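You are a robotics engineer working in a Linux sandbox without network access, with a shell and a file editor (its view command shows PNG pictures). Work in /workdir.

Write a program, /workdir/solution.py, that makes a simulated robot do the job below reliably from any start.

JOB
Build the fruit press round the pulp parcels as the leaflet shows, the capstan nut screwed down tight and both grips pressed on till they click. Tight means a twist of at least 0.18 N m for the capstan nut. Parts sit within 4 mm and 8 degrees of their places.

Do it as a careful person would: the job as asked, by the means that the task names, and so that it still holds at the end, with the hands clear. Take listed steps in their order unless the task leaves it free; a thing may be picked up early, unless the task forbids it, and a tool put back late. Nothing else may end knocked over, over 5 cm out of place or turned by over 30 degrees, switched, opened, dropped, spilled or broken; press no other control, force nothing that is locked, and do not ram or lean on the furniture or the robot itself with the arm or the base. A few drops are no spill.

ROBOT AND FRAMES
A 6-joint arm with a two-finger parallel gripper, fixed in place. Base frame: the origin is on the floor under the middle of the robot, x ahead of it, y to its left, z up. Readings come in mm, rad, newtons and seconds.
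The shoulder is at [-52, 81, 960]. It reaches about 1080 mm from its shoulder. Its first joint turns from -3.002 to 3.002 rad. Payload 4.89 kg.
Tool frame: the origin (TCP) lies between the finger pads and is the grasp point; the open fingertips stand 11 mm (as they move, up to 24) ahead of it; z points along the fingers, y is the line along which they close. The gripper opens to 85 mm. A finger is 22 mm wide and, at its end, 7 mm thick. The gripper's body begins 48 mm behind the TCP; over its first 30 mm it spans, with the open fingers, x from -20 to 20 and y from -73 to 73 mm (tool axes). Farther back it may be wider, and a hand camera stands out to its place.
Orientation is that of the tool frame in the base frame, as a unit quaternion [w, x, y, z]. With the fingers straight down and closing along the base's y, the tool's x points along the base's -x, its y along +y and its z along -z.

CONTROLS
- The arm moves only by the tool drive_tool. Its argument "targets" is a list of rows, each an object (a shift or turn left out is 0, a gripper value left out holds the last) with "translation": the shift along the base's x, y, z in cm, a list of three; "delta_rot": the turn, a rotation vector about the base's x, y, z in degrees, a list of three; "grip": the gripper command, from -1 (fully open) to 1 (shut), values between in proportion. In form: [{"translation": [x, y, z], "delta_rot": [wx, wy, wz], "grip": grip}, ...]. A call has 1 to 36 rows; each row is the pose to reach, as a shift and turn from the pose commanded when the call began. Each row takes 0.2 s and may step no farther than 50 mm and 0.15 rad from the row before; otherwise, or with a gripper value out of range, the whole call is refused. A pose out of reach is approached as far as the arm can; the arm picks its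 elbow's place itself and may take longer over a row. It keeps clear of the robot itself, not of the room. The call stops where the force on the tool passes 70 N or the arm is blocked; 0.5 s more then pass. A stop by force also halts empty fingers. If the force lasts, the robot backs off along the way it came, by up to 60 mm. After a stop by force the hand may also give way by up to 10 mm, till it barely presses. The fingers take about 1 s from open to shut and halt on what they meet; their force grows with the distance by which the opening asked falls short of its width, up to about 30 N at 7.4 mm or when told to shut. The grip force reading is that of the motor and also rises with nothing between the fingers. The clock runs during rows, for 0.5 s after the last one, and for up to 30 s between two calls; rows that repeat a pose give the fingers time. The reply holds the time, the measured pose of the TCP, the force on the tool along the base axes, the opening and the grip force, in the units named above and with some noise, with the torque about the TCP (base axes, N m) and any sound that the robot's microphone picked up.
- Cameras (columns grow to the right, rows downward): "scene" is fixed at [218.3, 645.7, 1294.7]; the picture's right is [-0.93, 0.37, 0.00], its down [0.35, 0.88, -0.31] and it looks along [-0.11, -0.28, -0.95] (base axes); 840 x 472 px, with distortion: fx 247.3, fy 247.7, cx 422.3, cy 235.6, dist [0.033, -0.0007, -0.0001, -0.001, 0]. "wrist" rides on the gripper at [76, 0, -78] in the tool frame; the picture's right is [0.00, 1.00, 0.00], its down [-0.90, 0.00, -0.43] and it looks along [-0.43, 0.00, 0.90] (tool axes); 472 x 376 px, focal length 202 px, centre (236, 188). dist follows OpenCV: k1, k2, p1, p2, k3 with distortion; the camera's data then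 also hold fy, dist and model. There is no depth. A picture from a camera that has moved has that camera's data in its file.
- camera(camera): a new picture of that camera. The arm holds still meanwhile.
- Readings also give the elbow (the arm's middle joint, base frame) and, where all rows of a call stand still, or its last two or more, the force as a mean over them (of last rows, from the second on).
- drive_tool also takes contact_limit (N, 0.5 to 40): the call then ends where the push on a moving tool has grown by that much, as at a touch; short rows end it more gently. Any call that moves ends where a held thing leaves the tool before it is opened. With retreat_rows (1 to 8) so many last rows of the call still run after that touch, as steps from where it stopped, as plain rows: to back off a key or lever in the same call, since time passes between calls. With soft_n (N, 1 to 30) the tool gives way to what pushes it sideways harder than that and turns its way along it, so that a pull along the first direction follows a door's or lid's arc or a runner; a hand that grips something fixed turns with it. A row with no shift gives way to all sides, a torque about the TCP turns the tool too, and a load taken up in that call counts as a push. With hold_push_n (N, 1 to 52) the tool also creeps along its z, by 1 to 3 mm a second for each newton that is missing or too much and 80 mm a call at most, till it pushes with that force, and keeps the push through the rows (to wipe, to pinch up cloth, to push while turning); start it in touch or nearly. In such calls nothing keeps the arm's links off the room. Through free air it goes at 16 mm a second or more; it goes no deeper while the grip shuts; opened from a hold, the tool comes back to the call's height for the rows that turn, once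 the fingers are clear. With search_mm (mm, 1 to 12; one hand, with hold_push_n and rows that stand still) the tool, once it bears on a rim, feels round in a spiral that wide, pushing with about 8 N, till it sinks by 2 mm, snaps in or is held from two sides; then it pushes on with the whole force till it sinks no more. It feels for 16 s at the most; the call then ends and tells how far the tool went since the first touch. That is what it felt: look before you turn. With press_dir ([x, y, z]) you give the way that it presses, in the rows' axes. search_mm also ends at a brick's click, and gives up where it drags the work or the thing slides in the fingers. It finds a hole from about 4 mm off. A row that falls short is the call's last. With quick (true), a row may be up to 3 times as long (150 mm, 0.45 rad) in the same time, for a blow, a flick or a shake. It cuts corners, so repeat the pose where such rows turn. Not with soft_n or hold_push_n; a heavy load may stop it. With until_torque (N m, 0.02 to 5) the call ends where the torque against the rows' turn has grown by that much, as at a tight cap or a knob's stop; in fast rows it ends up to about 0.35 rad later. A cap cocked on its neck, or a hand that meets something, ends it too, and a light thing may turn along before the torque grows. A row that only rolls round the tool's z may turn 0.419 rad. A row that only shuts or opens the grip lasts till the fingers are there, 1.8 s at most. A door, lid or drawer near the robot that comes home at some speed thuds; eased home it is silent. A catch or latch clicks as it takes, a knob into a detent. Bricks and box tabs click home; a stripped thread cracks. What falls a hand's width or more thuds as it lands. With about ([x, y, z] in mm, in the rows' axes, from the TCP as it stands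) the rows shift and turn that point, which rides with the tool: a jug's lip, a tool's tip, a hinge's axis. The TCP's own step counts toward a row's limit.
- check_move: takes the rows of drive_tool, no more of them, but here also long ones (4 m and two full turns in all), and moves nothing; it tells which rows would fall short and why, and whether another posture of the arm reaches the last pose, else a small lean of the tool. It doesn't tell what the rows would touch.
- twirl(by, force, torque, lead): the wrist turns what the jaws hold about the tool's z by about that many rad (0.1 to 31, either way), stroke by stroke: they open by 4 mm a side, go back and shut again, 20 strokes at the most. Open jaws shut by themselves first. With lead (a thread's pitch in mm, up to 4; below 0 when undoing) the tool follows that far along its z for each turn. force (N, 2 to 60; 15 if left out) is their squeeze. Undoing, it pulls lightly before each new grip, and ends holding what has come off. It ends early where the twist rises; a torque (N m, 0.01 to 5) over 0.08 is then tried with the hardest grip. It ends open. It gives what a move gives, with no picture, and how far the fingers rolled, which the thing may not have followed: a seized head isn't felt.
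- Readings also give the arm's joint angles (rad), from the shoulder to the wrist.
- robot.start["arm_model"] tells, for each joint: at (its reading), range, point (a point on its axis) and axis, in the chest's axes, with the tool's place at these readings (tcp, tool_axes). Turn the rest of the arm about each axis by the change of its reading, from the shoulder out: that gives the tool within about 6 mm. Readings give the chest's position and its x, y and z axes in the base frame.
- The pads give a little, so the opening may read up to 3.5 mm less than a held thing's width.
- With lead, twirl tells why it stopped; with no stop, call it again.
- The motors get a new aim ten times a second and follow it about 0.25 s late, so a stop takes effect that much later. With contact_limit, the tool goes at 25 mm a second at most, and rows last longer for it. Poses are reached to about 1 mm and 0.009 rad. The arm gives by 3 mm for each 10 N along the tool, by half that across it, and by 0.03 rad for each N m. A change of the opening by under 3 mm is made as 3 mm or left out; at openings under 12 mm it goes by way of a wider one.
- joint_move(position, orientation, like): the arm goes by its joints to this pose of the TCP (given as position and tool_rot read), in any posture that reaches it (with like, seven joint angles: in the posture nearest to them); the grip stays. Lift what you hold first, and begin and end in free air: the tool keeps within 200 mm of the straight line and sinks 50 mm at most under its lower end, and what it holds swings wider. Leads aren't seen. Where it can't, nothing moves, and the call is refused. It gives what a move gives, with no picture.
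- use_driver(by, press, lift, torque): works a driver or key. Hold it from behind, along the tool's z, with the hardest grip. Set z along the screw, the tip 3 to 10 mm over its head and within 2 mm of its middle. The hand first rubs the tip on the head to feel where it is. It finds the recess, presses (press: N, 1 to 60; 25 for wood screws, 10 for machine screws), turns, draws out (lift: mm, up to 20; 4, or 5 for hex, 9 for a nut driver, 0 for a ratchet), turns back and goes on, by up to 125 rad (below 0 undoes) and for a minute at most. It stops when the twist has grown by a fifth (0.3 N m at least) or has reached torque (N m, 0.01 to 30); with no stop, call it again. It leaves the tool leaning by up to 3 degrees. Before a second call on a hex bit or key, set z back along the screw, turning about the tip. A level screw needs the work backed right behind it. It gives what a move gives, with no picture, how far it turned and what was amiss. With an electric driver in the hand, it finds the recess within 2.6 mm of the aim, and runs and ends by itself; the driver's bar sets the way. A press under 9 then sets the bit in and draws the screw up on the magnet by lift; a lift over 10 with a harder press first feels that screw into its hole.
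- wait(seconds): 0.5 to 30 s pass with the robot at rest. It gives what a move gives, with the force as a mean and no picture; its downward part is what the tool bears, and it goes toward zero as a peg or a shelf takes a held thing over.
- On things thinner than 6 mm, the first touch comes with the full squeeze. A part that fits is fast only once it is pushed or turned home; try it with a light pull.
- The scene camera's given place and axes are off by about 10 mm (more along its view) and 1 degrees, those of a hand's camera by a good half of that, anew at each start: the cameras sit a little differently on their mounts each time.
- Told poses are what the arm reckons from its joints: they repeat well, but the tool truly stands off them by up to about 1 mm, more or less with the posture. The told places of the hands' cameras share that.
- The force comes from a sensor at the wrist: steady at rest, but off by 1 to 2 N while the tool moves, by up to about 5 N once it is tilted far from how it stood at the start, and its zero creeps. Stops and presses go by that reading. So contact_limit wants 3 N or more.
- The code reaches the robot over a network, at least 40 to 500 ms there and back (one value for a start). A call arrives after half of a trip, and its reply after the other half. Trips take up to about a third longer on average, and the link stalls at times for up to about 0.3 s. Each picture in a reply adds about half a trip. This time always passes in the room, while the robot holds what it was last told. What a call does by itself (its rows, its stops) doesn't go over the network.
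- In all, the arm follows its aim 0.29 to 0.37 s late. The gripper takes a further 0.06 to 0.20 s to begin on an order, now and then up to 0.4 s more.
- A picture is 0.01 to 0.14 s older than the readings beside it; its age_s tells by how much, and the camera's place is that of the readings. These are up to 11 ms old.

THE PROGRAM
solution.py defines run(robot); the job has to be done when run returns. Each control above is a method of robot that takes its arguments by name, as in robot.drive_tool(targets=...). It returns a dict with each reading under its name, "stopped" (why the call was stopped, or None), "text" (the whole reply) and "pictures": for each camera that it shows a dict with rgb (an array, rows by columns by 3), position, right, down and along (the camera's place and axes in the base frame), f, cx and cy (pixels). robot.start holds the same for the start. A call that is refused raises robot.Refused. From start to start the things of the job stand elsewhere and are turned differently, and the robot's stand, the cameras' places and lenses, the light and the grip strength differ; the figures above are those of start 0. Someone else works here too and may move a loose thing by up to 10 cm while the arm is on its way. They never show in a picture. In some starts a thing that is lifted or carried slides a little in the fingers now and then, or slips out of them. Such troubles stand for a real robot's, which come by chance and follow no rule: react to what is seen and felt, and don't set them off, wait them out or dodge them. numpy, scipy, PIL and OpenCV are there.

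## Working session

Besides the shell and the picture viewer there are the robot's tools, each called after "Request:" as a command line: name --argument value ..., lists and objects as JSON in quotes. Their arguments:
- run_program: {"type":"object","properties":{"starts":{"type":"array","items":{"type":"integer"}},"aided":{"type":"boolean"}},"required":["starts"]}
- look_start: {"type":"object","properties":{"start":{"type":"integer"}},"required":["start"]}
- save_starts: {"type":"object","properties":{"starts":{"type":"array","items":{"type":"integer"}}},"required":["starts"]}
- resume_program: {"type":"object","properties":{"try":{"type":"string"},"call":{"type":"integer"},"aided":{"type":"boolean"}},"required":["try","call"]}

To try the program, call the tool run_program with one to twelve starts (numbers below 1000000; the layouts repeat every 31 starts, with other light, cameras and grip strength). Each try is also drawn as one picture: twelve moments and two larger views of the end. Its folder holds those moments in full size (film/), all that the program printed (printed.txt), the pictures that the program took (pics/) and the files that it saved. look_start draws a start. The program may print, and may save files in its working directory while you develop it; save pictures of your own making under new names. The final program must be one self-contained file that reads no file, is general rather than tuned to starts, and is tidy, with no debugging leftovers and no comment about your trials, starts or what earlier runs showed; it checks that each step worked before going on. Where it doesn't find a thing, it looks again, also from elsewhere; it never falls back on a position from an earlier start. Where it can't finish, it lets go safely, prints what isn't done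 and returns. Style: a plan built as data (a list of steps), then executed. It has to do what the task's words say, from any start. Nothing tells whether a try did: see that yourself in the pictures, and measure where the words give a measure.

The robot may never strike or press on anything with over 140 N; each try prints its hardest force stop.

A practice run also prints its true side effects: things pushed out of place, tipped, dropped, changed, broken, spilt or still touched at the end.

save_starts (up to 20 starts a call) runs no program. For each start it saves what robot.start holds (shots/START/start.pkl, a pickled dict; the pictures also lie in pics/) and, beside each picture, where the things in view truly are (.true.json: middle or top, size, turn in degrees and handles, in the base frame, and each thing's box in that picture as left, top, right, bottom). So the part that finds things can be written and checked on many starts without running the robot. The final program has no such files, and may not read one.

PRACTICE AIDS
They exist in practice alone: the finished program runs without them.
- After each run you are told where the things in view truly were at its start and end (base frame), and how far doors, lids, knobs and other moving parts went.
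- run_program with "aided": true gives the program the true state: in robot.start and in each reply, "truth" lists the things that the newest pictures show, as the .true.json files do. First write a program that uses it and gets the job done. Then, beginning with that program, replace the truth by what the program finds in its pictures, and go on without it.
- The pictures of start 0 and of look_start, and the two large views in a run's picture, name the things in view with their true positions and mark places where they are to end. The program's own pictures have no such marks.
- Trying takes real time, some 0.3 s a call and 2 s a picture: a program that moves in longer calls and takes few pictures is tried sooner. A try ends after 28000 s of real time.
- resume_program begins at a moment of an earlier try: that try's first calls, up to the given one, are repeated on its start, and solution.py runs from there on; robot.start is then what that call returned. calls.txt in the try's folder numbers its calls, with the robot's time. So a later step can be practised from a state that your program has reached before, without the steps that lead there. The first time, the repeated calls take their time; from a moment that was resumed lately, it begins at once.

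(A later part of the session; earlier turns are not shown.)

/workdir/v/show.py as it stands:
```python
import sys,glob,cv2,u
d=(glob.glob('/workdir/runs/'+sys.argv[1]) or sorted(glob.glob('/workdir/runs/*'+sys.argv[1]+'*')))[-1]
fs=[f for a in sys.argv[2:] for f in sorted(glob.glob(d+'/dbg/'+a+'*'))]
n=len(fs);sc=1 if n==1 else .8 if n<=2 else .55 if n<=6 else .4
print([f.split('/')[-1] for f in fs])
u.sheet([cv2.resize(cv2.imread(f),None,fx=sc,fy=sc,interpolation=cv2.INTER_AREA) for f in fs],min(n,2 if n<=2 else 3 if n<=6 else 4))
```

Request:
run_program --starts '[23,24,25,26,27,28,29,30,40,44]'

```text
start 23: the program ran to its end; ended at 1358 s after 545 calls; force stops 0; side effects: none; picture: runs/039_start23/film.png
truly, at the start (base frame, mm): fruit press pan middle [527.0, 542.0, 846.0], turned 38.0 degrees; drain disc middle [303.0, 444.0, 758.0], turned 61.0 degrees; pulp parcel middle [352.0, 648.0, 769.0], turned -27.0 degrees; basket half middle [119.0, 704.0, 782.0], turned 170.0 degrees; locking staple middle [694.0, 109.0, 769.0], turned -72.0 degrees; pressing board middle [549.0, 230.0, 757.0], turned 35.0 degrees; pressing block middle [640.0, 413.0, 752.0], turned -44.0 degrees; pulp parcel middle [439.0, 761.0, 769.0], turned 29.0 degrees; basket half middle [228.0, 870.0, 782.0], turned -84.0 degrees; locking staple middle [706.0, 71.0, 769.0], turned -72.0 degrees; pressing board middle [604.0, 321.0, 757.0], turned -45.0 degrees; pressing block middle [749.0, 483.0, 752.0], turned 147.0 degrees; pressure plate middle [719.0, 254.0, 749.0], turned 117.0 degrees; capstan nut middle [808.0, 397.0, 754.0], turned -107.0 degrees; wooden grip middle [477.0, 273.0, 752.0], turned -78.0 degrees; wooden grip middle [695.0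, 362.0, 752.0], turned 175.0 degrees
truly, at the end (base frame, mm): fruit press pan middle [527.0, 542.0, 846.0], turned 38.0 degrees; drain disc middle [517.0, 554.0, 813.0], turned 85.0 degrees; basket half middle [495.0, 583.0, 837.0], turned 38.0 degrees; locking staple middle [584.0, 605.0, 872.0], turned 38.0 degrees; pressing board middle [499.0, 578.0, 874.0], turned 38.0 degrees; pressing block middle [536.0, 570.0, 899.0], turned 38.0 degrees; basket half middle [540.0, 525.0, 837.0], turned -142.0 degrees; locking staple middle [453.0, 503.0, 872.0], turned 39.0 degrees; pressing board middle [536.0, 531.0, 874.0], turned -142.0 degrees; pressing block middle [499.0, 540.0, 899.0], turned 39.0 degrees; pressure plate middle [518.0, 554.0, 920.0], turned 147.0 degrees; capstan nut middle [518.0, 553.0, 943.0], turned 176.0 degrees; wooden grip middle [463.0, 557.0, 961.0], turned -127.0 degrees; wooden grip middle [573.0, 549.0, 961.0], turned -121.0 degrees; leaflet middle [736.0, 756.0, 873.0], turned -40.0 degrees
The press is built.

start 24: the program ran to its end; ended at 977 s after 398 calls; force stops 0; side effects: press pulp1 on the floor; picture: runs/039_start24/film.png
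truly, at the start (base frame, mm): fruit press pan middle [548.0, 681.0, 846.0], turned -34.0 degrees; drain disc middle [254.0, 671.0, 758.0], turned -42.0 degrees; pulp parcel middle [354.0, 779.0, 769.0], turned -45.0 degrees; basket half middle [99.0, 846.0, 782.0], turned 89.0 degrees; locking staple middle [686.0, 237.0, 769.0], turned -30.0 degrees; pressing board middle [493.0, 412.0, 757.0], turned -54.0 degrees; pressing block middle [698.0, 565.0, 752.0], turned -69.0 degrees; pulp parcel middle [453.0, 893.0, 769.0], turned 49.0 degrees; basket half middle [218.0, 947.0, 782.0], turned 140.0 degrees; locking staple middle [721.0, 217.0, 769.0], turned -30.0 degrees; pressing board middle [628.0, 421.0, 757.0], turned 137.0 degrees; pressing block middle [822.0, 631.0, 752.0], turned -5.0 degrees; pressure plate middle [868.0, 393.0, 749.0], turned 33.0 degrees; capstan nut middle [766.0, 357.0, 754.0], turned -42.0 degrees; wooden grip middle [759.0, 474.0, 752.0], turned -147.0 degrees; wooden grip middle [379.0, 550.0, 752.0], turned -101.0 degrees
truly, at the end (base frame, mm): fruit press pan middle [552.0, 682.0, 846.0], turned -36.0 degrees; drain disc middle [561.0, 695.0, 813.0], turned -63.0 degrees; pulp parcel middle [542.0, 661.0, 828.0], turned 145.0 degrees; basket half middle [99.0, 846.0, 782.0], turned 89.0 degrees; locking staple middle [686.0, 237.0, 769.0], turned -30.0 degrees; pressing board middle [493.0, 412.0, 757.0], turned -54.0 degrees; pressing block middle [698.0, 565.0, 752.0], turned -69.0 degrees; basket half middle [218.0, 947.0, 782.0], turned 140.0 degrees; locking staple middle [721.0, 217.0, 769.0], turned -30.0 degrees; pressing board middle [628.0, 421.0, 757.0], turned 137.0 degrees; pressing block middle [822.0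, 631.0, 752.0], turned -5.0 degrees; pressure plate middle [868.0, 393.0, 749.0], turned 33.0 degrees; capstan nut middle [766.0, 357.0, 754.0], turned -42.0 degrees; wooden grip middle [759.0, 474.0, 752.0], turned -147.0 degrees; wooden grip middle [379.0, 550.0, 752.0], turned -101.0 degrees; leaflet middle [703.0, 903.0, 873.0], turned -41.0 degrees
Stopped: a parcel was not found
Not done: second pulp parcel; first basket half; second basket half; first locking staple; second locking staple; first pressing board; second pressing board; first pressing block; second pressing block; pressure plate; capstan nut screwed down tight; first grip pressed on; second grip pressed on; check that the nut is still tight

start 25: the program ran to its end; ended at 1474 s after 597 calls; force stops 0; side effects: none; picture: runs/039_start25/film.png
truly, at the start (base frame, mm): fruit press pan middle [539.0, 602.0, 846.0], turned -44.0 degrees; drain disc middle [302.0, 679.0, 758.0], turned -28.0 degrees; pulp parcel middle [436.0, 751.0, 769.0], turned -2.0 degrees; basket half middle [147.0, 784.0, 782.0], turned -46.0 degrees; locking staple middle [724.0, 271.0, 769.0], turned -42.0 degrees; pressing board middle [556.0, 358.0, 757.0], turned 110.0 degrees; pressing block middle [878.0, 328.0, 752.0], turned 17.0 degrees; pulp parcel middle [503.0, 845.0, 769.0], turned 174.0 degrees; basket half middle [148.0, 919.0, 782.0], turned -50.0 degrees; locking staple middle [754.0, 244.0, 769.0], turned -42.0 degrees; pressing board middle [646.0, 454.0, 757.0], turned -143.0 degrees; pressing block middle [781.0, 443.0, 752.0], turned -88.0 degrees; pressure plate middle [895.0, 537.0, 749.0], turned 39.0 degrees; capstan nut middle [743.0, 562.0, 754.0], turned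 -157.0 degrees; wooden grip middle [651.0, 298.0, 752.0], turned 7.0 degrees; wooden grip middle [695.0, 342.0, 752.0], turned 125.0 degrees
truly, at the end (base frame, mm): fruit press pan middle [539.0, 602.0, 846.0], turned -44.0 degrees; basket half middle [573.0, 640.0, 837.0], turned -44.0 degrees; locking staple middle [609.0, 558.0, 872.0], turned 137.0 degrees; pressing board middle [570.0, 636.0, 874.0], turned -44.0 degrees; pressing block middle [531.0, 632.0, 899.0], turned -45.0 degrees; basket half middle [525.0, 588.0, 837.0], turned 137.0 degrees; locking staple middle [489.0, 671.0, 872.0], turned -41.0 degrees; pressing board middle [528.0, 593.0, 874.0], turned 136.0 degrees; pressing block middle [566.0, 598.0, 899.0], turned -44.0 degrees; pressure plate middle [549.0, 614.0, 920.0], turned -35.0 degrees; capstan nut middle [549.0, 612.0, 943.0], turned 91.0 degrees; wooden grip middle [548.0, 667.0, 961.0], turned -104.0 degrees; wooden grip middle [550.0, 557.0, 961.0], turned -138.0 degrees; leaflet middle [756.0, 884.0, 873.0], turned -54.0 degrees
The press is built.

start 26: the program ran to its end; ended at 1265 s after 482 calls; force stops 0; side effects: none; picture: runs/039_start26/film.png
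truly, at the start (base frame, mm): fruit press pan middle [752.0, 124.0, 846.0], turned -91.0 degrees; drain disc middle [640.0, 356.0, 758.0], turned -95.0 degrees; pulp parcel middle [846.0, 618.0, 769.0], turned -135.0 degrees; basket half middle [592.0, 565.0, 782.0], turned -80.0 degrees; locking staple middle [662.0, -291.0, 769.0], turned -111.0 degrees; pressing board middle [595.0, -60.0, 757.0], turned -106.0 degrees; pressing block middle [920.0, 53.0, 752.0], turned 171.0 degrees; pulp parcel middle [777.0, 370.0, 769.0], turned 48.0 degrees; basket half middle [736.0, 540.0, 782.0], turned -96.0 degrees; locking staple middle [647.0, -328.0, 769.0], turned -111.0 degrees; pressing board middle [701.0, -87.0, 757.0], turned -92.0 degrees; pressing block middle [905.0, -69.0, 752.0], turned -33.0 degrees; pressure plate middle [806.0, -200.0, 749.0], turned 106.0 degrees; capstan nut middle [873.0, -335.0, 754.0], turned -96.0 degrees; wooden grip middle [800.0, -82.0, 752.0], turned 136.0 degrees; wooden grip middle [588.0, 181.0, 752.0], turned -170.0 degrees
truly, at the end (base frame, mm): fruit press pan middle [752.0, 124.0, 846.0], turned -91.0 degrees; drain disc middle [767.0, 124.0, 813.0], turned -123.0 degrees; basket half middle [803.0, 123.0, 837.0], turned -91.0 degrees; locking staple middle [768.0, 207.0, 872.0], turned 90.0 degrees; pressing board middle [738.0, 124.0, 874.0], turned 89.0 degrees; pressing block middle [767.0, 100.0, 899.0], turned -91.0 degrees; basket half middle [731.0, 124.0, 837.0], turned 89.0 degrees; locking staple middle [765.0, 39.0, 872.0], turned 90.0 degrees; pressing board middle [797.0, 123.0, 874.0], turned -91.0 degrees; pressing block middle [769.0, 148.0, 899.0], turned -91.0 degrees; pressure plate middle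 [768.0, 124.0, 920.0], turned 130.0 degrees; capstan nut middle [767.0, 124.0, 943.0], turned -131.0 degrees; wooden grip middle [731.0, 82.0, 961.0], turned 164.0 degrees; wooden grip middle [803.0, 165.0, 961.0], turned 150.0 degrees; leaflet middle [1085.0, 65.0, 873.0], turned -96.0 degrees
The press is built.

start 27: the program ran to its end; ended at 1168 s after 502 calls; force stops 0; side effects: none; picture: runs/039_start27/film.png
truly, at the start (base frame, mm): fruit press pan middle [460.0, 601.0, 846.0], turned -45.0 degrees; drain disc middle [212.0, 643.0, 758.0], turned 159.0 degrees; pulp parcel middle [338.0, 849.0, 769.0], turned 102.0 degrees; basket half middle [113.0, 806.0, 782.0], turned -45.0 degrees; locking staple middle [693.0, 261.0, 769.0], turned -44.0 degrees; pressing board middle [484.0, 349.0, 757.0], turned -94.0 degrees; pressing block middle [696.0, 580.0, 752.0], turned -139.0 degrees; pulp parcel middle [301.0, 733.0, 769.0], turned -56.0 degrees; basket half middle [187.0, 857.0, 782.0], turned -42.0 degrees; locking staple middle [722.0, 233.0, 769.0], turned -44.0 degrees; pressing board middle [588.0, 462.0, 757.0], turned -58.0 degrees; pressing block middle [766.0, 377.0, 752.0], turned 100.0 degrees; pressure plate middle [819.0, 508.0, 749.0], turned -118.0 degrees; capstan nut middle [792.0, 196.0, 754.0], turned -139.0 degrees; wooden grip middle [642.0, 540.0, 752.0], turned 97.0 degrees; wooden grip middle [534.0, 234.0, 752.0], turned 128.0 degrees
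truly, at the end (base frame, mm): fruit press pan middle [460.0, 601.0, 846.0], turned -45.0 degrees; drain disc middle [471.0, 613.0, 813.0], turned 129.0 degrees; basket half middle [497.0, 638.0, 837.0], turned -45.0 degrees; locking staple middle [531.0, 554.0, 872.0], turned -44.0 degrees; pressing board middle [494.0, 633.0, 874.0], turned -45.0 degrees; pressing block middle [457.0, 630.0, 899.0], turned -45.0 degrees; basket half middle [446.0, 587.0, 837.0], turned 135.0 degrees; locking staple middle [413.0, 670.0, 872.0], turned -45.0 degrees; pressing board middle [451.0, 592.0, 874.0], turned 135.0 degrees; pressing block middle [490.0, 596.0, 899.0], turned 135.0 degrees; pressure plate middle [471.0, 612.0, 920.0], turned -159.0 degrees; capstan nut middle [470.0, 612.0, 943.0], turned -86.0 degrees; wooden grip middle [467.0, 667.0, 961.0], turned 34.0 degrees; wooden grip middle [474.0, 557.0, 961.0], turned -131.0 degrees; leaflet middle [688.0, 881.0, 873.0], turned -36.0 degrees
The press is built.

start 28: the program ran to its end; ended at 1137 s after 482 calls; force stops 0; side effects: none; picture: runs/039_start28/film.png
truly, at the start (base frame, mm): fruit press pan middle [815.0, -8.0, 846.0], turned 7.0 degrees; drain disc middle [684.0, 217.0, 758.0], turned -89.0 degrees; pulp parcel middle [965.0, 242.0, 769.0], turned -95.0 degrees; basket half middle [637.0, 406.0, 782.0], turned 139.0 degrees; locking staple middle [653.0, -423.0, 769.0], turned -109.0 degrees; pressing board middle [604.0, -246.0, 757.0], turned 90.0 degrees; pressing block middle [852.0, -165.0, 752.0], turned -93.0 degrees; pulp parcel middle [864.0, 231.0, 769.0], turned 139.0 degrees; basket half middle [936.0, 416.0, 782.0], turned -36.0 degrees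; locking staple middle [640.0, -460.0, 769.0], turned -109.0 degrees; pressing board middle [700.0, -264.0, 757.0], turned 111.0 degrees; pressing block middle [836.0, -248.0, 752.0], turned 18.0 degrees; pressure plate middle [997.0, -299.0, 749.0], turned -65.0 degrees; capstan nut middle [793.0, -480.0, 754.0], turned -95.0 degrees; wooden grip middle [649.0, 60.0, 752.0], turned -8.0 degrees; wooden grip middle [784.0, -365.0, 752.0], turned -127.0 degrees
truly, at the end (base frame, mm): fruit press pan middle [815.0, -8.0, 846.0], turned 7.0 degrees; basket half middle [818.0, -29.0, 837.0], turned -173.0 degrees; locking staple middle [732.0, -2.0, 872.0], turned 6.0 degrees; pressing board middle [810.0, 37.0, 874.0], turned 6.0 degrees; pressing block middle [838.0, 9.0, 899.0], turned -174.0 degrees; basket half middle [810.0, 43.0, 837.0], turned 7.0 degrees; locking staple middle [896.0, 17.0, 872.0], turned 6.0 degrees; pressing board middle [818.0, -22.0, 874.0], turned -174.0 degrees; pressing block middle [791.0, 4.0, 899.0], turned 6.0 degrees; pressure plate middle [813.0, 7.0, 920.0], turned -45.0 degrees; capstan nut middle [813.0, 7.0, 943.0], turned -39.0 degrees; wooden grip middle [856.0, -27.0, 961.0], turned -144.0 degrees; wooden grip middle [770.0, 42.0, 961.0], turned -102.0 degrees; leaflet middle [1128.0, 79.0, 873.0], turned -88.0 degrees
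The press is built.

start 29: the program ran to its end; ended at 1557 s after 681 calls; force stops 0; side effects: none; picture: runs/039_start29/film.png
truly, at the start (base frame, mm): fruit press pan middle [424.0, 566.0, 846.0], turned -45.0 degrees; drain disc middle [157.0, 620.0, 758.0], turned -43.0 degrees; pulp parcel middle [258.0, 915.0, 769.0], turned 18.0 degrees; basket half middle [35.0, 766.0, 782.0], turned -50.0 degrees; locking staple middle [627.0, 141.0, 769.0], turned -28.0 degrees; pressing board middle [466.0, 356.0, 757.0], turned -10.0 degrees; pressing block middle [658.0, 608.0, 752.0], turned -99.0 degrees; pulp parcel middle [296.0, 690.0, 769.0], turned 165.0 degrees; basket half middle [120.0, 824.0, 782.0], turned 127.0 degrees; locking staple middle [662.0, 122.0, 769.0], turned -28.0 degrees; pressing board middle [564.0, 265.0, 757.0], turned -123.0 degrees; pressing block middle [846.0, 410.0, 752.0], turned -115.0 degrees; pressure plate middle [698.0, 356.0, 749.0], turned 18.0 degrees; capstan nut middle [746.0, 91.0, 754.0], turned 57.0 degrees; wooden grip middle [685.0, 233.0, 752.0], turned -86.0 degrees; wooden grip middle [633.0, 453.0, 752.0], turned -78.0 degrees
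truly, at the end (base frame, mm): fruit press pan middle [424.0, 566.0, 846.0], turned -45.0 degrees; basket half middle [460.0, 602.0, 837.0], turned -44.0 degrees; locking staple middle [496.0, 519.0, 872.0], turned 132.0 degrees; pressing board middle [414.0, 555.0, 874.0], turned 136.0 degrees; pressing block middle [418.0, 593.0, 899.0], turned 136.0 degrees; basket half middle [409.0, 551.0, 837.0], turned 136.0 degrees; locking staple middle [375.0, 634.0, 872.0], turned 132.0 degrees; pressing board middle [455.0, 598.0, 874.0], turned -44.0 degrees; pressing block middle [452.0, 560.0, 899.0], turned -157.0 degrees; pressure plate middle [436.0, 576.0, 920.0], turned 45.0 degrees; capstan nut middle [435.0, 576.0, 943.0], turned 96.0 degrees; wooden grip middle [429.0, 631.0, 961.0], turned -115.0 degrees; wooden grip middle [441.0, 522.0, 961.0], turned 70.0 degrees; leaflet middle [657.0, 844.0, 873.0], turned -43.0 degrees
The press is built.

start 30: the program ran to its end; ended at 550 s after 263 calls; force stops 0; side effects: none; picture: runs/039_start30/film.png
truly, at the start (base frame, mm): fruit press pan middle [463.0, 598.0, 846.0], turned -51.0 degrees; drain disc middle [206.0, 631.0, 758.0], turned -26.0 degrees; pulp parcel middle [317.0, 715.0, 769.0], turned 126.0 degrees; basket half middle [32.0, 760.0, 782.0], turned -53.0 degrees; locking staple middle [578.0, 265.0, 769.0], turned -41.0 degrees; pressing board middle [463.0, 306.0, 757.0], turned 135.0 degrees; pressing block middle [597.0, 496.0, 752.0], turned -30.0 degrees; pulp parcel middle [276.0, 913.0, 769.0], turned 14.0 degrees; basket half middle [88.0, 839.0, 782.0], turned -44.0 degrees; locking staple middle [608.0, 238.0, 769.0], turned -41.0 degrees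; pressing board middle [525.0, 383.0, 757.0], turned 130.0 degrees; pressing block middle [722.0, 510.0, 752.0], turned 74.0 degrees; pressure plate middle [789.0, 397.0, 749.0], turned 116.0 degrees; capstan nut middle [694.0, 333.0, 754.0], turned -54.0 degrees; wooden grip middle [785.0, 239.0, 752.0], turned 4.0 degrees; wooden grip middle [566.0, 178.0, 752.0], turned 145.0 degrees
truly, at the end (base frame, mm): fruit press pan middle [463.0, 598.0, 846.0], turned -51.0 degrees; drain disc middle [475.0, 608.0, 813.0], turned -32.0 degrees; pulp parcel middle [447.0, 583.0, 828.0], turned 128.0 degrees; basket half middle [446.0, 584.0, 837.0], turned 129.0 degrees; locking staple middle [422.0, 672.0, 872.0], turned 129.0 degrees; pressing board middle [463.0, 306.0, 757.0], turned 135.0 degrees; pressing block middle [597.0, 496.0, 752.0], turned -30.0 degrees; pulp parcel middle [501.0, 630.0, 828.0], turned -53.0 degrees; basket half middle [502.0, 630.0, 837.0], turned -51.0 degrees; locking staple middle [548.0, 531.0, 744.0], turned -122.0 degrees; pressing board middle [525.0, 383.0, 757.0], turned 130.0 degrees; pressing block middle [722.0, 510.0, 752.0], turned 74.0 degrees; pressure plate middle [789.0, 397.0, 749.0], turned 116.0 degrees; capstan nut middle [694.0, 333.0, 754.0], turned -54.0 degrees; wooden grip middle [785.0, 239.0, 752.0], turned 4.0 degrees; wooden grip middle [566.0, 178.0, 752.0], turned 145.0 degrees
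Stopped: there is no way to take hold of the staple
Not done: second locking staple; first pressing board; second pressing board; first pressing block; second pressing block; pressure plate; capstan nut screwed down tight; first grip pressed on; second grip pressed on; check that the nut is still tight

start 40: the program ran to its end; ended at 3308 s after 1372 calls; force stops 0; side effects: none; picture: runs/039_start40/film.png
truly, at the start (base frame, mm): fruit press pan middle [624.0, 45.0, 846.0], turned -178.0 degrees; drain disc middle [563.0, 380.0, 758.0], turned -90.0 degrees; pulp parcel middle [463.0, 71.0, 769.0], turned 89.0 degrees; basket half middle [637.0, 545.0, 782.0], turned -23.0 degrees; locking staple middle [572.0, -306.0, 769.0], turned -128.0 degrees; pressing board middle [500.0, -161.0, 757.0], turned 3.0 degrees; pressing block middle [747.0, -138.0, 752.0], turned 172.0 degrees; pulp parcel middle [728.0, 254.0, 769.0], turned 24.0 degrees; basket half middle [728.0, 387.0, 782.0], turned -179.0 degrees; locking staple middle [547.0, -337.0, 769.0], turned -128.0 degrees; pressing board middle [606.0, -174.0, 757.0], turned -94.0 degrees; pressing block middle [783.0, 48.0, 752.0], turned -176.0 degrees; pressure plate middle [841.0, -264.0, 749.0], turned -5.0 degrees; capstan nut middle [693.0, -295.0, 754.0], turned 72.0 degrees; wooden grip middle [457.0, -283.0, 752.0], turned 23.0 degrees; wooden grip middle [842.0, -180.0, 752.0], turned 32.0 degrees
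truly, at the end (base frame, mm): fruit press pan middle [624.0, 45.0, 846.0], turned -178.0 degrees; drain disc middle [624.0, 30.0, 813.0], turned -114.0 degrees; basket half middle [624.0, 67.0, 837.0], turned 2.0 degrees; locking staple middle [543.0, 28.0, 872.0], turned 2.0 degrees; pressing board middle [625.0, 60.0, 874.0], turned 2.0 degrees; pressing block middle [602.0, 30.0, 899.0], turned 2.0 degrees; basket half middle [626.0, -6.0, 837.0], turned -178.0 degrees; locking staple middle [708.0, 33.0, 872.0], turned 2.0 degrees; pressing board middle [626.0, 1.0, 874.0], turned -178.0 degrees; pressing block middle [650.0, 31.0, 899.0], turned -179.0 degrees; pressure plate middle [625.0, 30.0, 920.0], turned 11.0 degrees; capstan nut middle [624.0, 30.0, 943.0], turned 140.0 degrees; wooden grip middle [667.0, -5.0, 961.0], turned -176.0 degrees; wooden grip middle [582.0, 65.0, 961.0], turned 136.0 degrees; leaflet middle [985.0, 65.0, 873.0], turned -89.0 degrees
solution.py:2334: RuntimeWarning: invalid value encountered in arccos
  _log('move', m.thing.kind, 'lean %.0f cost %.1f tilt %.0f cam %s' % (m.thing.lean / DEG, m.cost, np.arccos(-T[2, 2]) / DEG, 'low' if T[2, 0] < 1e-6 else 'high'), more, 'at', m.thing.middle.round(), 'r %.0f cpu %.1f' % (distance_out(m.thing.middle), time.process_time() - pre[0]))
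The press is built.

start 44: the program ran to its end; ended at 2795 s after 1068 calls; force stops 0; side effects: none; picture: runs/039_start44/film.png
truly, at the start (base frame, mm): fruit press pan middle [697.0, 81.0, 846.0], turned 97.0 degrees; drain disc middle [562.0, 291.0, 758.0], turned -8.0 degrees; pulp parcel middle [493.0, 128.0, 769.0], turned 77.0 degrees; basket half middle [535.0, 514.0, 782.0], turned 140.0 degrees; locking staple middle [492.0, -269.0, 769.0], turned -76.0 degrees; pressing board middle [494.0, -160.0, 757.0], turned 167.0 degrees; pressing block middle [763.0, -164.0, 752.0], turned 56.0 degrees; pulp parcel middle [730.0, 281.0, 769.0], turned 45.0 degrees; basket half middle [794.0, 498.0, 782.0], turned 27.0 degrees; locking staple middle [501.0, -307.0, 769.0], turned -76.0 degrees; pressing board middle [862.0, -328.0, 757.0], turned -167.0 degrees; pressing block middle [499.0, 11.0, 752.0], turned -159.0 degrees; pressure plate middle [602.0, -529.0, 749.0], turned -40.0 degrees; capstan nut middle [591.0, -233.0, 754.0], turned -92.0 degrees; wooden grip middle [631.0, -115.0, 752.0], turned 173.0 degrees; wooden grip middle [677.0, -272.0, 752.0], turned 34.0 degrees
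truly, at the end (base frame, mm): fruit press pan middle [697.0, 81.0, 846.0], turned 97.0 degrees; basket half middle [720.0, 83.0, 837.0], turned -84.0 degrees; locking staple middle [694.0, -4.0, 872.0], turned -80.0 degrees; pressing board middle [655.0, 75.0, 874.0], turned 97.0 degrees; pressing block middle [688.0, 55.0, 899.0], turned 96.0 degrees; basket half middle [648.0, 74.0, 837.0], turned 97.0 degrees; locking staple middle [674.0, 161.0, 872.0], turned -83.0 degrees; pressing board middle [714.0, 83.0, 874.0], turned -84.0 degrees; pressing block middle [682.0, 103.0, 899.0], turned 97.0 degrees; pressure plate middle [683.0, 79.0, 920.0], turned -3.0 degrees; capstan nut middle [682.0, 79.0, 943.0], turned -123.0 degrees; wooden grip middle [712.0, 125.0, 961.0], turned 149.0 degrees; leaflet middle [972.0, 141.0, 873.0], turned -97.0 degrees
solution.py:2334: RuntimeWarning: invalid value encountered in arccos
  _log('move', m.thing.kind, 'lean %.0f cost %.1f tilt %.0f cam %s' % (m.thing.lean / DEG, m.cost, np.arccos(-T[2, 2]) / DEG, 'low' if T[2, 0] < 1e-6 else 'high'), more, 'at', m.thing.middle.round(), 'r %.0f cpu %.1f' % (distance_out(m.thing.middle), time.process_time() - pre[0]))
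Stopped: a grip was not found
Not done: second grip pressed on; check that the nut is still tight
```

```bash
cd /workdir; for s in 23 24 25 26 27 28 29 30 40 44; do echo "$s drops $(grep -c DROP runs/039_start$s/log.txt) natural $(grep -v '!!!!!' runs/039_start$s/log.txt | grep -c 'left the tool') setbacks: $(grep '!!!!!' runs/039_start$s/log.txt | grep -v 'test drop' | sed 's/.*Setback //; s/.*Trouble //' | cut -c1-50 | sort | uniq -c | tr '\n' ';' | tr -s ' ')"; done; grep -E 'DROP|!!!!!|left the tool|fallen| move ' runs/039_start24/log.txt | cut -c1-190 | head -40
```

```text
23 drops 6 natural 2 setbacks:  1 the arm was stopped: stopped in row 9: the held th; 2 the board did not come up with the hand; 1 the staple did not come up with the hand;
24 drops 2 natural 0 setbacks:  1 a parcel was not found; 1 the parcel did not come up with the hand; 6 the parcel has slipped; 2 the press was not where it had been;
25 drops 4 natural 0 setbacks:  1 the block did not come up with the hand; 1 the fingers missed the staple; 1 the half did not come up with the hand; 2 the staple does not stay in its place;
26 drops 6 natural 0 setbacks:  1 the block did not come up with the hand; 1 the parcel has slipped;
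27 drops 5 natural 0 setbacks:  1 the half did not come up with the hand; 1 the hand met something on its way in to the block;
28 drops 5 natural 2 setbacks:  1 the arm was stopped: stopped in row 11: the held t; 1 the arm was stopped: stopped in row 7: the held th; 1 the disc did not come up with the hand; 1 the half did not come up with the hand; 1 the half was not where it had been; 1 the staple did not come up with the hand;
29 drops 11 natural 0 setbacks:  1 the disc was not where it had been; 1 the nut did not come up with the hand; 1 the staple did not come up with the hand;
30 drops 2 natural 0 setbacks:  1 the disc was not where it had been; 4 there is no way to take hold of the staple;
40 drops 5 natural 7 setbacks:  1 the arm was stopped: stopped in row 30: the held t; 1 the arm was stopped: stopped in row 36: the held t; 1 the arm was stopped: stopped in row 4: the held th; 1 the arm was stopped: stopped in row 7: the held th; 1 the arm was stopped: stopped in row 8: the held th; 1 the block did not come up with the hand; 3 the fingers missed the staple; 1 the half did not come up with the hand; 1 the parcel did not come up with the hand; 4 the staple could not be brought to the press; 2 the staple did not come up with the hand; 1 the staple needs another grasp;
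44 drops 6 natural 2 setbacks:  1 a grip was not found; 1 the arm was stopped: stopped in row 8: the held th; 1 the disc did not come up with the hand; 1 the disc was not where it had been; 2 the grip did not click; 1 the grip did not come up with the hand; 4 the grip was not where it had been; 1 the staple did not come up with the hand; 1 the staple does not stay in its place; 2 there is no way to take hold of the grip;
[37 91s] move disc lean 0 cost 3.6 tilt 46 cam low w 25 back [0. 0. 0.] -> press tilt 46 lean 0 at [255. 670. 760.] r 698 cpu 0.8
[55 133s] move parcel lean 0 cost 5.3 tilt 28 cam low w 41 back [0. 0. 0.] -> press tilt 28 lean 0 at [453. 893. 769.] r 975 cpu 1.0
[63 151s] DROP parcel row 6/25 bottom 49 from axis 166
[64 152s] !!!!! Setback the arm was stopped: test drop
[73 165s] fallen parcel score 1.10 lean 0 bottom 0.0 at [478. 808. 769.] up [0. 0. 1.] cpu 1
[73 165s] move parcel lean 0 cost 5.4 tilt 14 cam high w 41 back [0. 0. 0.] -> press tilt 14 lean 0 at [355. 778. 769.] r 832 cpu 0.9
[92 214s] move parcel lean 0 cost 15.1 tilt 14 cam low w 41 back [0. 0. 0.] -> [295. 733. 740.] tilt 14 lean 0 at [478. 808. 769.] r 910 cpu 2.3
[105 241s] move parcel lean 0 cost 6.1 tilt 28 cam low w 41 back [0. 0. 0.] -> press tilt 28 lean 0 at [295. 733. 769.] r 770 cpu 0.3
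[115 261s] !!!!! Setback the press was not where it had been
[130 299s] fallen parcel score 1.11 lean 0 bottom 0.0 at [297. 737. 769.] up [ 0. -0.  1.] cpu 1
[130 299s] move parcel lean 0 cost 6.8 tilt 14 cam high w 41 back [0. 0. 0.] -> press tilt 14 lean 0 at [297. 737. 769.] r 775 cpu 0.3
[139 318s] !!!!! Setback the parcel has slipped
[152 350s] fallen parcel score 1.02 lean 88 bottom 0.0 at [212. 745. 762.] up [-0.3 -1.   0. ] cpu 4
[152 350s] move parcel lean 88 cost 16.7 tilt 7 cam high w 58 back [0. 0. 0.] -> [257. 698. 749.] tilt 59 lean 31 at [212. 745. 762.] r 760 cpu 0.8
[158 369s] DROP parcel row 3/5 bottom 15 from axis 321
[159 371s] !!!!! Setback the parcel did not come up with the hand
[168 388s] fallen parcel score 1.03 lean 90 bottom 0.0 at [213. 745. 761.] up [-0.3 -1.   0. ] cpu 1
[168 388s] move parcel lean 90 cost 17.6 tilt 7 cam high w 58 back [0. 0. 0.] -> [257. 698. 749.] tilt 59 lean 31 at [213. 745. 761.] r 761 cpu 0.6
[189 438s] fallen parcel score 1.02 lean 0 bottom 0.0 at [257. 694. 769.] up [0. 0. 1.] cpu 1
[189 438s] move parcel lean 0 cost 6.5 tilt 14 cam high w 41 back [0. 0. 0.] -> press tilt 14 lean 0 at [257. 694. 769.] r 721 cpu 2.2
[198 463s] !!!!! Setback the parcel has slipped
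[211 498s] fallen parcel score 1.05 lean 88 bottom 0.0 at [297. 758. 761.] up [-0.2 -1.   0. ] cpu 4
[211 498s] move parcel lean 88 cost 16.8 tilt 14 cam low w 58 back [0. 0. 0.] -> [305. 667. 797.] tilt 57 lean 147 at [297. 758. 761.] r 794 cpu 1.0
[232 547s] fallen parcel score 1.08 lean 0 bottom 0.0 at [294. 634. 769.] up [-0.  0.  1.] cpu 1
[232 547s] move parcel lean 0 cost 7.1 tilt 14 cam low w 41 back [0. 0. 0.] -> press tilt 14 lean 0 at [294. 634. 769.] r 676 cpu 2.1
[241 571s] !!!!! Setback the parcel has slipped
[254 604s] fallen parcel score 1.12 lean 0 bottom 0.0 at [238. 644. 769.] up [-0. -0.  1.] cpu 1
[254 604s] move parcel lean 0 cost 7.4 tilt 14 cam high w 41 back [0. 0. 0.] -> press tilt 14 lean 0 at [238. 644. 769.] r 668 cpu 0.5
[263 624s] !!!!! Setback the parcel has slipped
[276 658s] fallen parcel score 0.98 lean 0 bottom 0.0 at [196. 653. 769.] up [-0. -0.  1.] cpu 1
[276 658s] move parcel lean 0 cost 7.5 tilt 14 cam high w 41 back [0. 0. 0.] -> press tilt 14 lean 0 at [196. 653. 769.] r 668 cpu 0.5
[285 683s] !!!!! Setback the parcel has slipped
[298 716s] fallen parcel score 1.11 lean 0 bottom 0.0 at [213. 656. 769.] up [0. 0. 1.] cpu 1
[298 716s] move parcel lean 0 cost 7.7 tilt 28 cam low w 41 back [0. 0. 0.] -> press tilt 28 lean 0 at [213. 656. 769.] r 674 cpu 0.5
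[307 736s] !!!!! Setback the press was not where it had been
[322 776s] fallen parcel score 1.10 lean 3 bottom 0.0 at [251. 648. 770.] up [-0.  0.  1.] cpu 1
[322 776s] move parcel lean 3 cost 8.2 tilt 15 cam low w 41 back [0. 0. 0.] -> press tilt 14 lean 0 at [251. 648. 770.] r 676 cpu 0.5
[331 798s] !!!!! Setback the parcel has slipped
[344 833s] fallen parcel score 0.00 lean 0 bottom 0.0 at [  0.   0. 769.] up [0. 0. 1.] cpu 2
[366 888s] fallen parcel score 0.00 lean 0 bottom 0.0 at [  0.   0. 769.] up [0. 0. 1.] cpu 4
```

```bash
cd /workdir; grep -E 'DROP|!!!!!|fallen| move ' runs/039_start30/log.txt | cut -c1-190 | tail -22; echo; grep -E 'DROP|!!!!!|fallen| move ' runs/039_start44/log.txt | cut -c1-170 | tail -32
```

```text
[65 136s] move disc lean 0 cost 4.8 tilt 46 cam low w 25 back [0. 0. 0.] -> press tilt 46 lean 0 at [192. 573. 758.] r 588 cpu 0.9
[73 151s] DROP disc row 1/20 bottom 26 from axis 284
[74 152s] !!!!! Setback the arm was stopped: test drop
[83 168s] fallen disc score 1.12 lean 0 bottom 0.0 at [192. 573. 758.] up [-0.  0.  1.] cpu 2
[83 168s] move disc lean 0 cost 6.4 tilt 55 cam high w 25 back [0. 0. 0.] -> press tilt 55 lean 0 at [192. 573. 758.] r 588 cpu 0.7
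[101 211s] move parcel lean 0 cost 5.5 tilt 14 cam high w 41 back [0. 0. 0.] -> press tilt 14 lean 0 at [315. 716. 769.] r 760 cpu 1.2
[119 245s] move parcel lean 0 cost 6.1 tilt 28 cam high w 41 back [0. 0. 0.] -> press tilt 28 lean 0 at [274. 914. 769.] r 938 cpu 0.3
[137 280s] move half lean 0 cost 3.5 tilt 38 cam low w 10 back [0. 0. 0.] -> press tilt 38 lean 0 at [ 87. 840. 784.] r 840 cpu 0.2
[183 371s] fallen half score 1.16 lean 0 bottom 0.0 at [ 32. 760. 782.] up [0. 0. 1.] cpu 3
[183 371s] move half lean 0 cost 4.2 tilt 38 cam low w 10 back [0. 0. 0.] -> press tilt 38 lean 0 at [ 32. 760. 782.] r 761 cpu 0.1
[202 417s] move staple lean 0 cost 2.6 tilt 14 cam low w 35 back [0. 0. 0.] -> press tilt 14 lean 0 at [608. 239. 769.] r 598 cpu 0.1
[210 433s] DROP staple row 17/34 bottom 121 from axis 150
[211 435s] !!!!! Setback the arm was stopped: test drop
[220 447s] fallen staple score 1.04 lean 91 bottom 0.0 at [547. 532. 744.] up [ 0.  1. -0.] cpu 5
[220 447s] move staple lean 0 cost 3.0 tilt 14 cam high w 35 back [0. 0. 0.] -> press tilt 14 lean 0 at [577. 266. 769.] r 582 cpu 0.1
[237 486s] !!!!! Setback there is no way to take hold of the staple
[245 504s] fallen staple score 0.99 lean 91 bottom 0.0 at [546. 531. 745.] up [-0.  1. -0.] cpu 2
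[245 504s] !!!!! Setback there is no way to take hold of the staple
[253 522s] fallen staple score 1.03 lean 92 bottom 0.0 at [547. 532. 744.] up [-0.  1. -0.] cpu 2
[253 522s] !!!!! Setback there is no way to take hold of the staple
[261 542s] fallen staple score 1.04 lean 93 bottom 0.0 at [547. 532. 745.] up [ 0.  1. -0.] cpu 1
[261 542s] !!!!! Trouble there is no way to take hold of the staple

[859 2212s] fallen grip score 0.41 lean 60 bottom 7.8 at [616. 138. 770.] up [-0.   0.4  0.9] cpu 3
[865 2225s] fallen grip score 0.00 lean 86 bottom 0.0 at [  0.   0. 760.] up [0. 0. 1.] cpu 1
[888 2278s] fallen grip score 0.24 lean 73 bottom 171.5 at [ 467. -295.  933.] up [0.  0.2 1. ] cpu 3
[894 2295s] fallen grip score 0.00 lean 86 bottom 0.0 at [  0.   0. 760.] up [0. 0. 1.] cpu 1
[900 2308s] fallen grip score 0.13 lean 59 bottom 124.4 at [ 492. -164.  886.] up [ 0.   0.6 -0.8] cpu 2
[906 2326s] fallen grip score 0.00 lean 86 bottom 0.0 at [  0.   0. 760.] up [0. 0. 1.] cpu 1
[912 2339s] fallen grip score 0.25 lean 0 bottom 78.0 at [447.   6. 828.] up [0.  1.  0.1] cpu 2
[918 2352s] fallen grip score 0.57 lean 0 bottom 0.0 at [420. 302. 750.] up [-0.   1.   0.1] cpu 4
[924 2375s] fallen grip score 0.00 lean 86 bottom 0.0 at [  0.   0. 760.] up [0. 0. 1.] cpu 1
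[930 2387s] fallen grip score 0.02 lean 0 bottom 163.7 at [423. 111. 914.] up [-0.   1.   0.1] cpu 4
[937 2417s] fallen grip score 0.62 lean 0 bottom 0.0 at [ 423. -208.  750.] up [0.  1.  0.1] cpu 1
[943 2436s] fallen grip score 0.28 lean 42 bottom 118.0 at [ 475. -170.  879.] up [0.1 0.7 0.7] cpu 2
[943 2436s] move grip lean 0 cost 2.8 tilt 0 cam low w 23 back [0. 0. 0.] -> press tilt 86 lean 86 at [ 423. -208.  750.] r 419 cpu 30.2
[945 2441s] !!!!! Setback the grip was not where it had been
[953 2457s] fallen grip score 0.86 lean 14 bottom 0.0 at [694.   6. 753.] up [-0.   1.  -0.2] cpu 3
[959 2471s] fallen grip score 0.66 lean 12 bottom 0.0 at [691.   9. 753.] up [-0.1  1.   0.2] cpu 4
[959 2471s] !!!!! Setback there is no way to take hold of the grip
[967 2514s] fallen grip score 0.00 lean 86 bottom 0.0 at [  0.   0. 760.] up [0. 0. 1.] cpu 1
[990 2565s] fallen grip score 0.22 lean 29 bottom 185.9 at [ 428. -304.  942.] up [-0.1  0.9 -0.4] cpu 2
[996 2579s] fallen grip score 0.03 lean 24 bottom 39.6 at [ 445. -149.  795.] up [ 0.1  0.9 -0.3] cpu 2
[1002 2596s] fallen grip score 0.07 lean 62 bottom 175.1 at [ 462. -187.  937.] up [-0.   0.4  0.9] cpu 2
[1009 2625s] fallen grip score 0.49 lean 9 bottom 0.0 at [582. 219. 753.] up [-0.   1.   0.2] cpu 2
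[1016 2647s] fallen grip score 0.14 lean 59 bottom 138.2 at [613. 183. 900.] up [ 0.   0.6 -0.8] cpu 3
[1022 2663s] fallen grip score 0.25 lean 22 bottom 173.2 at [475. 120. 930.] up [-0.1  0.9  0.4] cpu 4
[1028 2677s] fallen grip score 0.31 lean 3 bottom 154.3 at [539. 327. 905.] up [-0.  1.  0.] cpu 4
[1034 2700s] fallen grip score 0.00 lean 86 bottom 0.0 at [  0.   0. 760.] up [0. 0. 1.] cpu 3
[1040 2715s] fallen grip score 0.06 lean 45 bottom 177.1 at [449. -59. 938.] up [-0.   0.7  0.8] cpu 3
[1046 2731s] fallen grip score 0.46 lean 0 bottom 132.0 at [ 534. -167.  882.] up [0.  1.  0.1] cpu 2
[1052 2750s] fallen grip score 0.00 lean 86 bottom 0.0 at [  0.   0. 760.] up [0. 0. 1.] cpu 3
[1059 2770s] fallen grip score 0.50 lean 5 bottom 162.9 at [677. 224. 913.] up [0.1 1.  0.1] cpu 2
[1066 2790s] fallen grip score 0.45 lean 67 bottom 172.2 at [592. 176. 934.] up [-0.   0.5 -0.9] cpu 2
[1066 2790s] !!!!! Trouble a grip was not found
```

```bash
cd /workdir; awk -F'[][ ]' '$2>=73 && $2<=146' runs/039_start24/log.txt | cut -c1-230; cd v; python3 show.py 039_start24 08 090 11 13[0-9]
```

```text
[73 165s] press [ 0.5 -0.6 -0.5 -0. ] ag 0.79 n 1170 own [0.3 0.4 0. ]
[73 165s] fallen parcel score 1.10 lean 0 bottom 0.0 at [478. 808. 769.] up [0. 0. 1.] cpu 1
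[73 165s] seek parcel -> None
[73 165s] move parcel lean 0 cost 5.4 tilt 14 cam high w 41 back [0. 0. 0.] -> press tilt 14 lean 0 at [355. 778. 769.] r 832 cpu 0.9
[75 174s] recheck parcel True [ 0.5  0.7 -0.1] [0.  0.  1.2] ag 0.76 at [356. 778. 769.]
[76 177s]   drive_tool {} z 834.0 F [0.1, 1.0, 0.5] T [-0.13, 0.05, 0.0] op 56.0 0.0 
[77 180s]   drive_tool {'contact_limit': 6.0} z 794.5 F [-0.3, 0.9, -0.2] T [-0.15, -0.01, 0.01] op 56.0 0.0 
[78 182s]   drive_tool {} z 794.7 F [0.8, 1.6, 2.7] T [-0.17, -0.01, -0.02] op 38.5 36.5 mean force: [-0.11, 0.95, 1.45]
[79 184s]   drive_tool {'contact_limit': 18.0} z 819.1 F [0.4, 0.5, -2.2] T [-0.07, 0.1, 0.0] op 38.5 36.9 
[80 184s] held parcel True [-1.4 -0.7  1.3] [-0.8  5.  -0. ] ag 0.74 n 101 fits 1 op 38.5 Fz -2.2
[82 193s] held parcel True [ 0.1 -0.   0. ] [-0.7 -0.1  0. ] ag 0.82 n 102 fits 2 op 38.5 Fz -1.6
[82 193s] press [-0.4  1.4  0.7 -0.2] ag 0.84 n 888 own [0.5 0.2 0. ]
[83 194s]   drive_tool {} z 922.1 F [0.2, -0.3, -1.7] T [0.01, -0.03, 0.01] op 38.5 36.6 
[84 198s]   drive_tool {'contact_limit': 6.0} z 862.6 F [-0.1, -0.3, -1.3] T [-0.01, -0.07, 0.0] op 38.5 37.2 
[85 200s]   drive_tool {'contact_limit': 6.0} z 858.4 F [-0.1, -0.6, -1.9] T [0.02, -0.08, 0.0] op 38.5 36.9 stopped in row 6: the force on the tool changed by as much as was asked; the commanded pose now lies on the row's line, a
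[86 202s]   drive_tool {'contact_limit': 13.0} z 855.4 F [1.3, -2.9, 5.5] T [0.18, 0.01, 0.01] op 38.5 36.9 
[86 202s] lowered parcel [ 0.3 -1.4 -0.3]
[87 205s]   drive_tool {} z 855.4 F [-0.2, -0.4, 0.4] T [0.04, -0.05, 0.0] op 49.7 0.1 mean force: [-0.23, -0.61, 0.45]
[91 212s] press [ 0.  -0.4 -0.7  0.2] ag 0.79 n 1458 own [0.3 0.4 0.2]
[91 212s] onpress parcel ag 0.72 n 167 [  0.7 -36.6  58.2] [  0.    0.  178.2] moved [-0.2 -1.1 -1.3]
[91 212s] sits_right -> True
[92 214s]   wait {'seconds': 0.5} z 957.9 F [0.5, 0.1, 0.1] T [-0.03, 0.06, 0.0] op 85.0 0.1 mean force: [0.31, 0.01, 0.04]
[92 214s] ===== 3 second pulp parcel real 205 cpu 24
[92 214s] move parcel lean 0 cost 15.1 tilt 14 cam low w 41 back [0. 0. 0.] -> [295. 733. 740.] tilt 14 lean 0 at [478. 808. 769.] r 910 cpu 2.3
[94 220s] recheck parcel True [-1.1  4.1 -0.2] [-0.  -0.  -0.6] ag 0.67 at [474. 809. 768.]
[95 222s]   drive_tool {} z 833.3 F [1.0, 0.4, 0.4] T [-0.08, 0.15, 0.03] op 56.3 0.1 
[96 225s]   drive_tool {'contact_limit': 6.0} z 793.5 F [0.9, 0.3, 0.0] T [-0.04, 0.11, 0.05] op 56.3 0.1 
[97 227s]   drive_tool {} z 793.7 F [0.6, -0.1, 0.0] T [-0.11, 0.0, 0.02] op 36.8 37.6 mean force: [0.76, -0.01, 0.36]
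[98 229s]   drive_tool {'contact_limit': 18.0} z 818.3 F [0.6, 0.4, -2.6] T [0.01, 0.04, 0.01] op 36.8 37.6 
[99 229s] held parcel True [-0.3  0.8  0.3] [ 0.3  3.1 -0.7] ag 0.62 n 149 fits 1 op 36.8 Fz -2.6
[101 233s] held parcel True [0.  0.1 0. ] [ 0.3 -0.  -0.2] ag 0.60 n 149 fits 2 op 36.8 Fz -2.1
[102 234s]   drive_tool {} z 808.0 F [0.9, 0.5, -1.8] T [-0.04, 0.09, 0.03] op 36.8 37.7 
[103 237s]   drive_tool {'contact_limit': 6.0} z 796.8 F [0.9, 0.9, -0.3] T [-0.03, 0.1, 0.03] op 36.8 37.5 stopped in row 9: the force on the tool changed by as much as was asked; the commanded pose now lies on the row's line, as
[104 239s]   drive_tool {} z 796.8 F [0.7, 0.3, 0.1] T [-0.03, 0.09, 0.02] op 48.6 0.1 mean force: [0.78, 0.46, 0.03]
[105 241s] put_down -> None
[105 241s] move parcel lean 0 cost 6.1 tilt 28 cam low w 41 back [0. 0. 0.] -> press tilt 28 lean 0 at [295. 733. 769.] r 770 cpu 0.3
[106 242s]   drive_tool {} z 859.7 F [0.6, 0.7, -0.8] T [-0.06, 0.04, 0.01] op 48.6 0.1 
[108 244s] recheck parcel True [ 0.9  1.9 -0. ] [0.  0.  2.4] ag 0.60 at [294. 735. 769.]
[109 246s]   drive_tool {} z 834.2 F [1.3, 0.9, 0.2] T [-0.12, 0.15, 0.05] op 56.0 0.0 
[110 249s]   drive_tool {'contact_limit': 6.0} z 794.6 F [1.2, 0.8, -0.3] T [-0.05, 0.09, 0.05] op 56.0 0.1 
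[111 252s]   drive_tool {} z 794.8 F [1.1, 1.3, -0.3] T [-0.12, 0.07, 0.05] op 39.2 36.9 mean force: [1.06, 0.71, -0.18]
[112 254s]   drive_tool {'contact_limit': 18.0} z 819.3 F [1.2, 0.4, -2.6] T [-0.03, 0.13, 0.04] op 39.2 36.6 
[113 254s] held parcel True [-0.1  0.1 -0. ] [-1.   0.1 -0.5] ag 0.76 n 139 fits 2 op 39.2 Fz -2.6
[115 261s] held parcel True [ 1.7 -0.   2.4] [ -0.  -61.6   0.3] ag 0.42 n 54 fits 33 op 39.9 Fz -0.3
[115 261s] press [ 0.5 -0.5  0.2  0.1] ag 0.13 n 1298 own [0.1 0.  0.1]
[115 261s] !!!!! Setback the press was not where it had been
[116 263s]   wait {'seconds': 0.5} z 927.7 F [-8.0, 7.2, -0.4] T [-0.38, -0.12, -0.41] op 39.9 35.1 mean force: [-8.09, 6.99, -0.44]
[118 274s]   drive_tool {'contact_limit': 6.0} z 805.5 F [1.8, 0.8, -1.5] T [-0.17, 0.24, 0.08] op 31.5 37.8 stopped in row 19: the force on the tool changed by as much as was asked; the commanded pose now lies on the row's line, 
[119 275s]   drive_tool {} z 806.8 F [1.5, 0.8, -0.2] T [-0.08, 0.15, 0.05] op 49.7 0.0 mean force: [1.42, 0.87, -0.48]
[120 279s] put_back -> None
[121 280s] recover -> None
[121 280s] ===== 3 second pulp parcel real 256 cpu 28
[122 281s]   drive_tool {} z 944.1 F [1.2, 0.4, -0.3] T [-0.03, 0.11, 0.05] op 49.7 0.0 
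[124 284s] press [ 0.4 -0.1 -0.5  0. ] ag 0.78 n 1483 own [0.6 0.3 0. ]
[124 284s] follow_press -> None
[130 299s] fallen parcel score 1.11 lean 0 bottom 0.0 at [297. 737. 769.] up [ 0. -0.  1.] cpu 1
[130 299s] seek parcel -> None
[130 299s] move parcel lean 0 cost 6.8 tilt 14 cam high w 41 back [0. 0. 0.] -> press tilt 14 lean 0 at [297. 737. 769.] r 775 cpu 0.3
[132 303s] recheck parcel True [-0.9  0.4  0.2] [-0.   0.  -0.2] ag 0.68 at [296. 737. 769.]
[133 305s]   drive_tool {} z 833.6 F [-0.6, -0.5, 0.6] T [0.07, -0.08, 0.05] op 56.3 0.1 
[134 309s]   drive_tool {'contact_limit': 6.0} z 794.4 F [-0.4, -0.6, 0.4] T [0.07, -0.08, 0.03] op 56.3 0.0 
[135 310s]   drive_tool {} z 793.9 F [-0.6, -1.5, 0.9] T [0.08, -0.09, 0.04] op 38.1 38.2 mean force: [-0.36, -0.82, 0.5]
[136 312s]   drive_tool {'contact_limit': 18.0} z 819.1 F [-0.7, -0.4, -2.6] T [0.08, -0.12, 0.03] op 38.1 37.2 
[137 312s] held parcel True [-1.   0.6  0.3] [0.6 3.9 0.5] ag 0.78 n 100 fits 1 op 38.1 Fz -2.6
[139 318s] held parcel False [ 0. -0.  0.] [-0. -0. -0.] ag 0.30 n 134 fits 33 op 39.2 Fz 5.3
[139 318s] !!!!! Setback the parcel has slipped
[140 321s]   wait {'seconds': 0.5} z 930.5 F [8.1, -7.3, 4.6] T [0.29, 0.58, 0.44] op 39.5 36.6 mean force: [8.05, -7.26, 4.54]
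[142 332s]   drive_tool {'contact_limit': 6.0} z 792.1 F [-0.7, -0.5, -1.8] T [0.1, -0.14, 0.04] op 38.5 37.7 
[143 333s]   drive_tool {} z 792.3 F [-0.7, -0.4, 0.0] T [0.03, -0.11, 0.04] op 49.3 0.2 mean force: [-0.73, -0.46, -0.43]
[144 335s] put_back -> None
[145 337s] recover -> None
[145 337s] ===== 3 second pulp parcel real 298 cpu 31
[146 338s]   drive_tool {} z 887.1 F [-1.1, -0.6, -0.2] T [0.08, -0.17, 0.01] op 49.3 0.0 
['080_held.jpg', '082_held.jpg', '082_press.jpg', '113_held.jpg', '115_held.jpg', '115_press.jpg', '130_fallen.jpg', '132_recheck.jpg', '137_held.jpg', '139_held.jpg']
```

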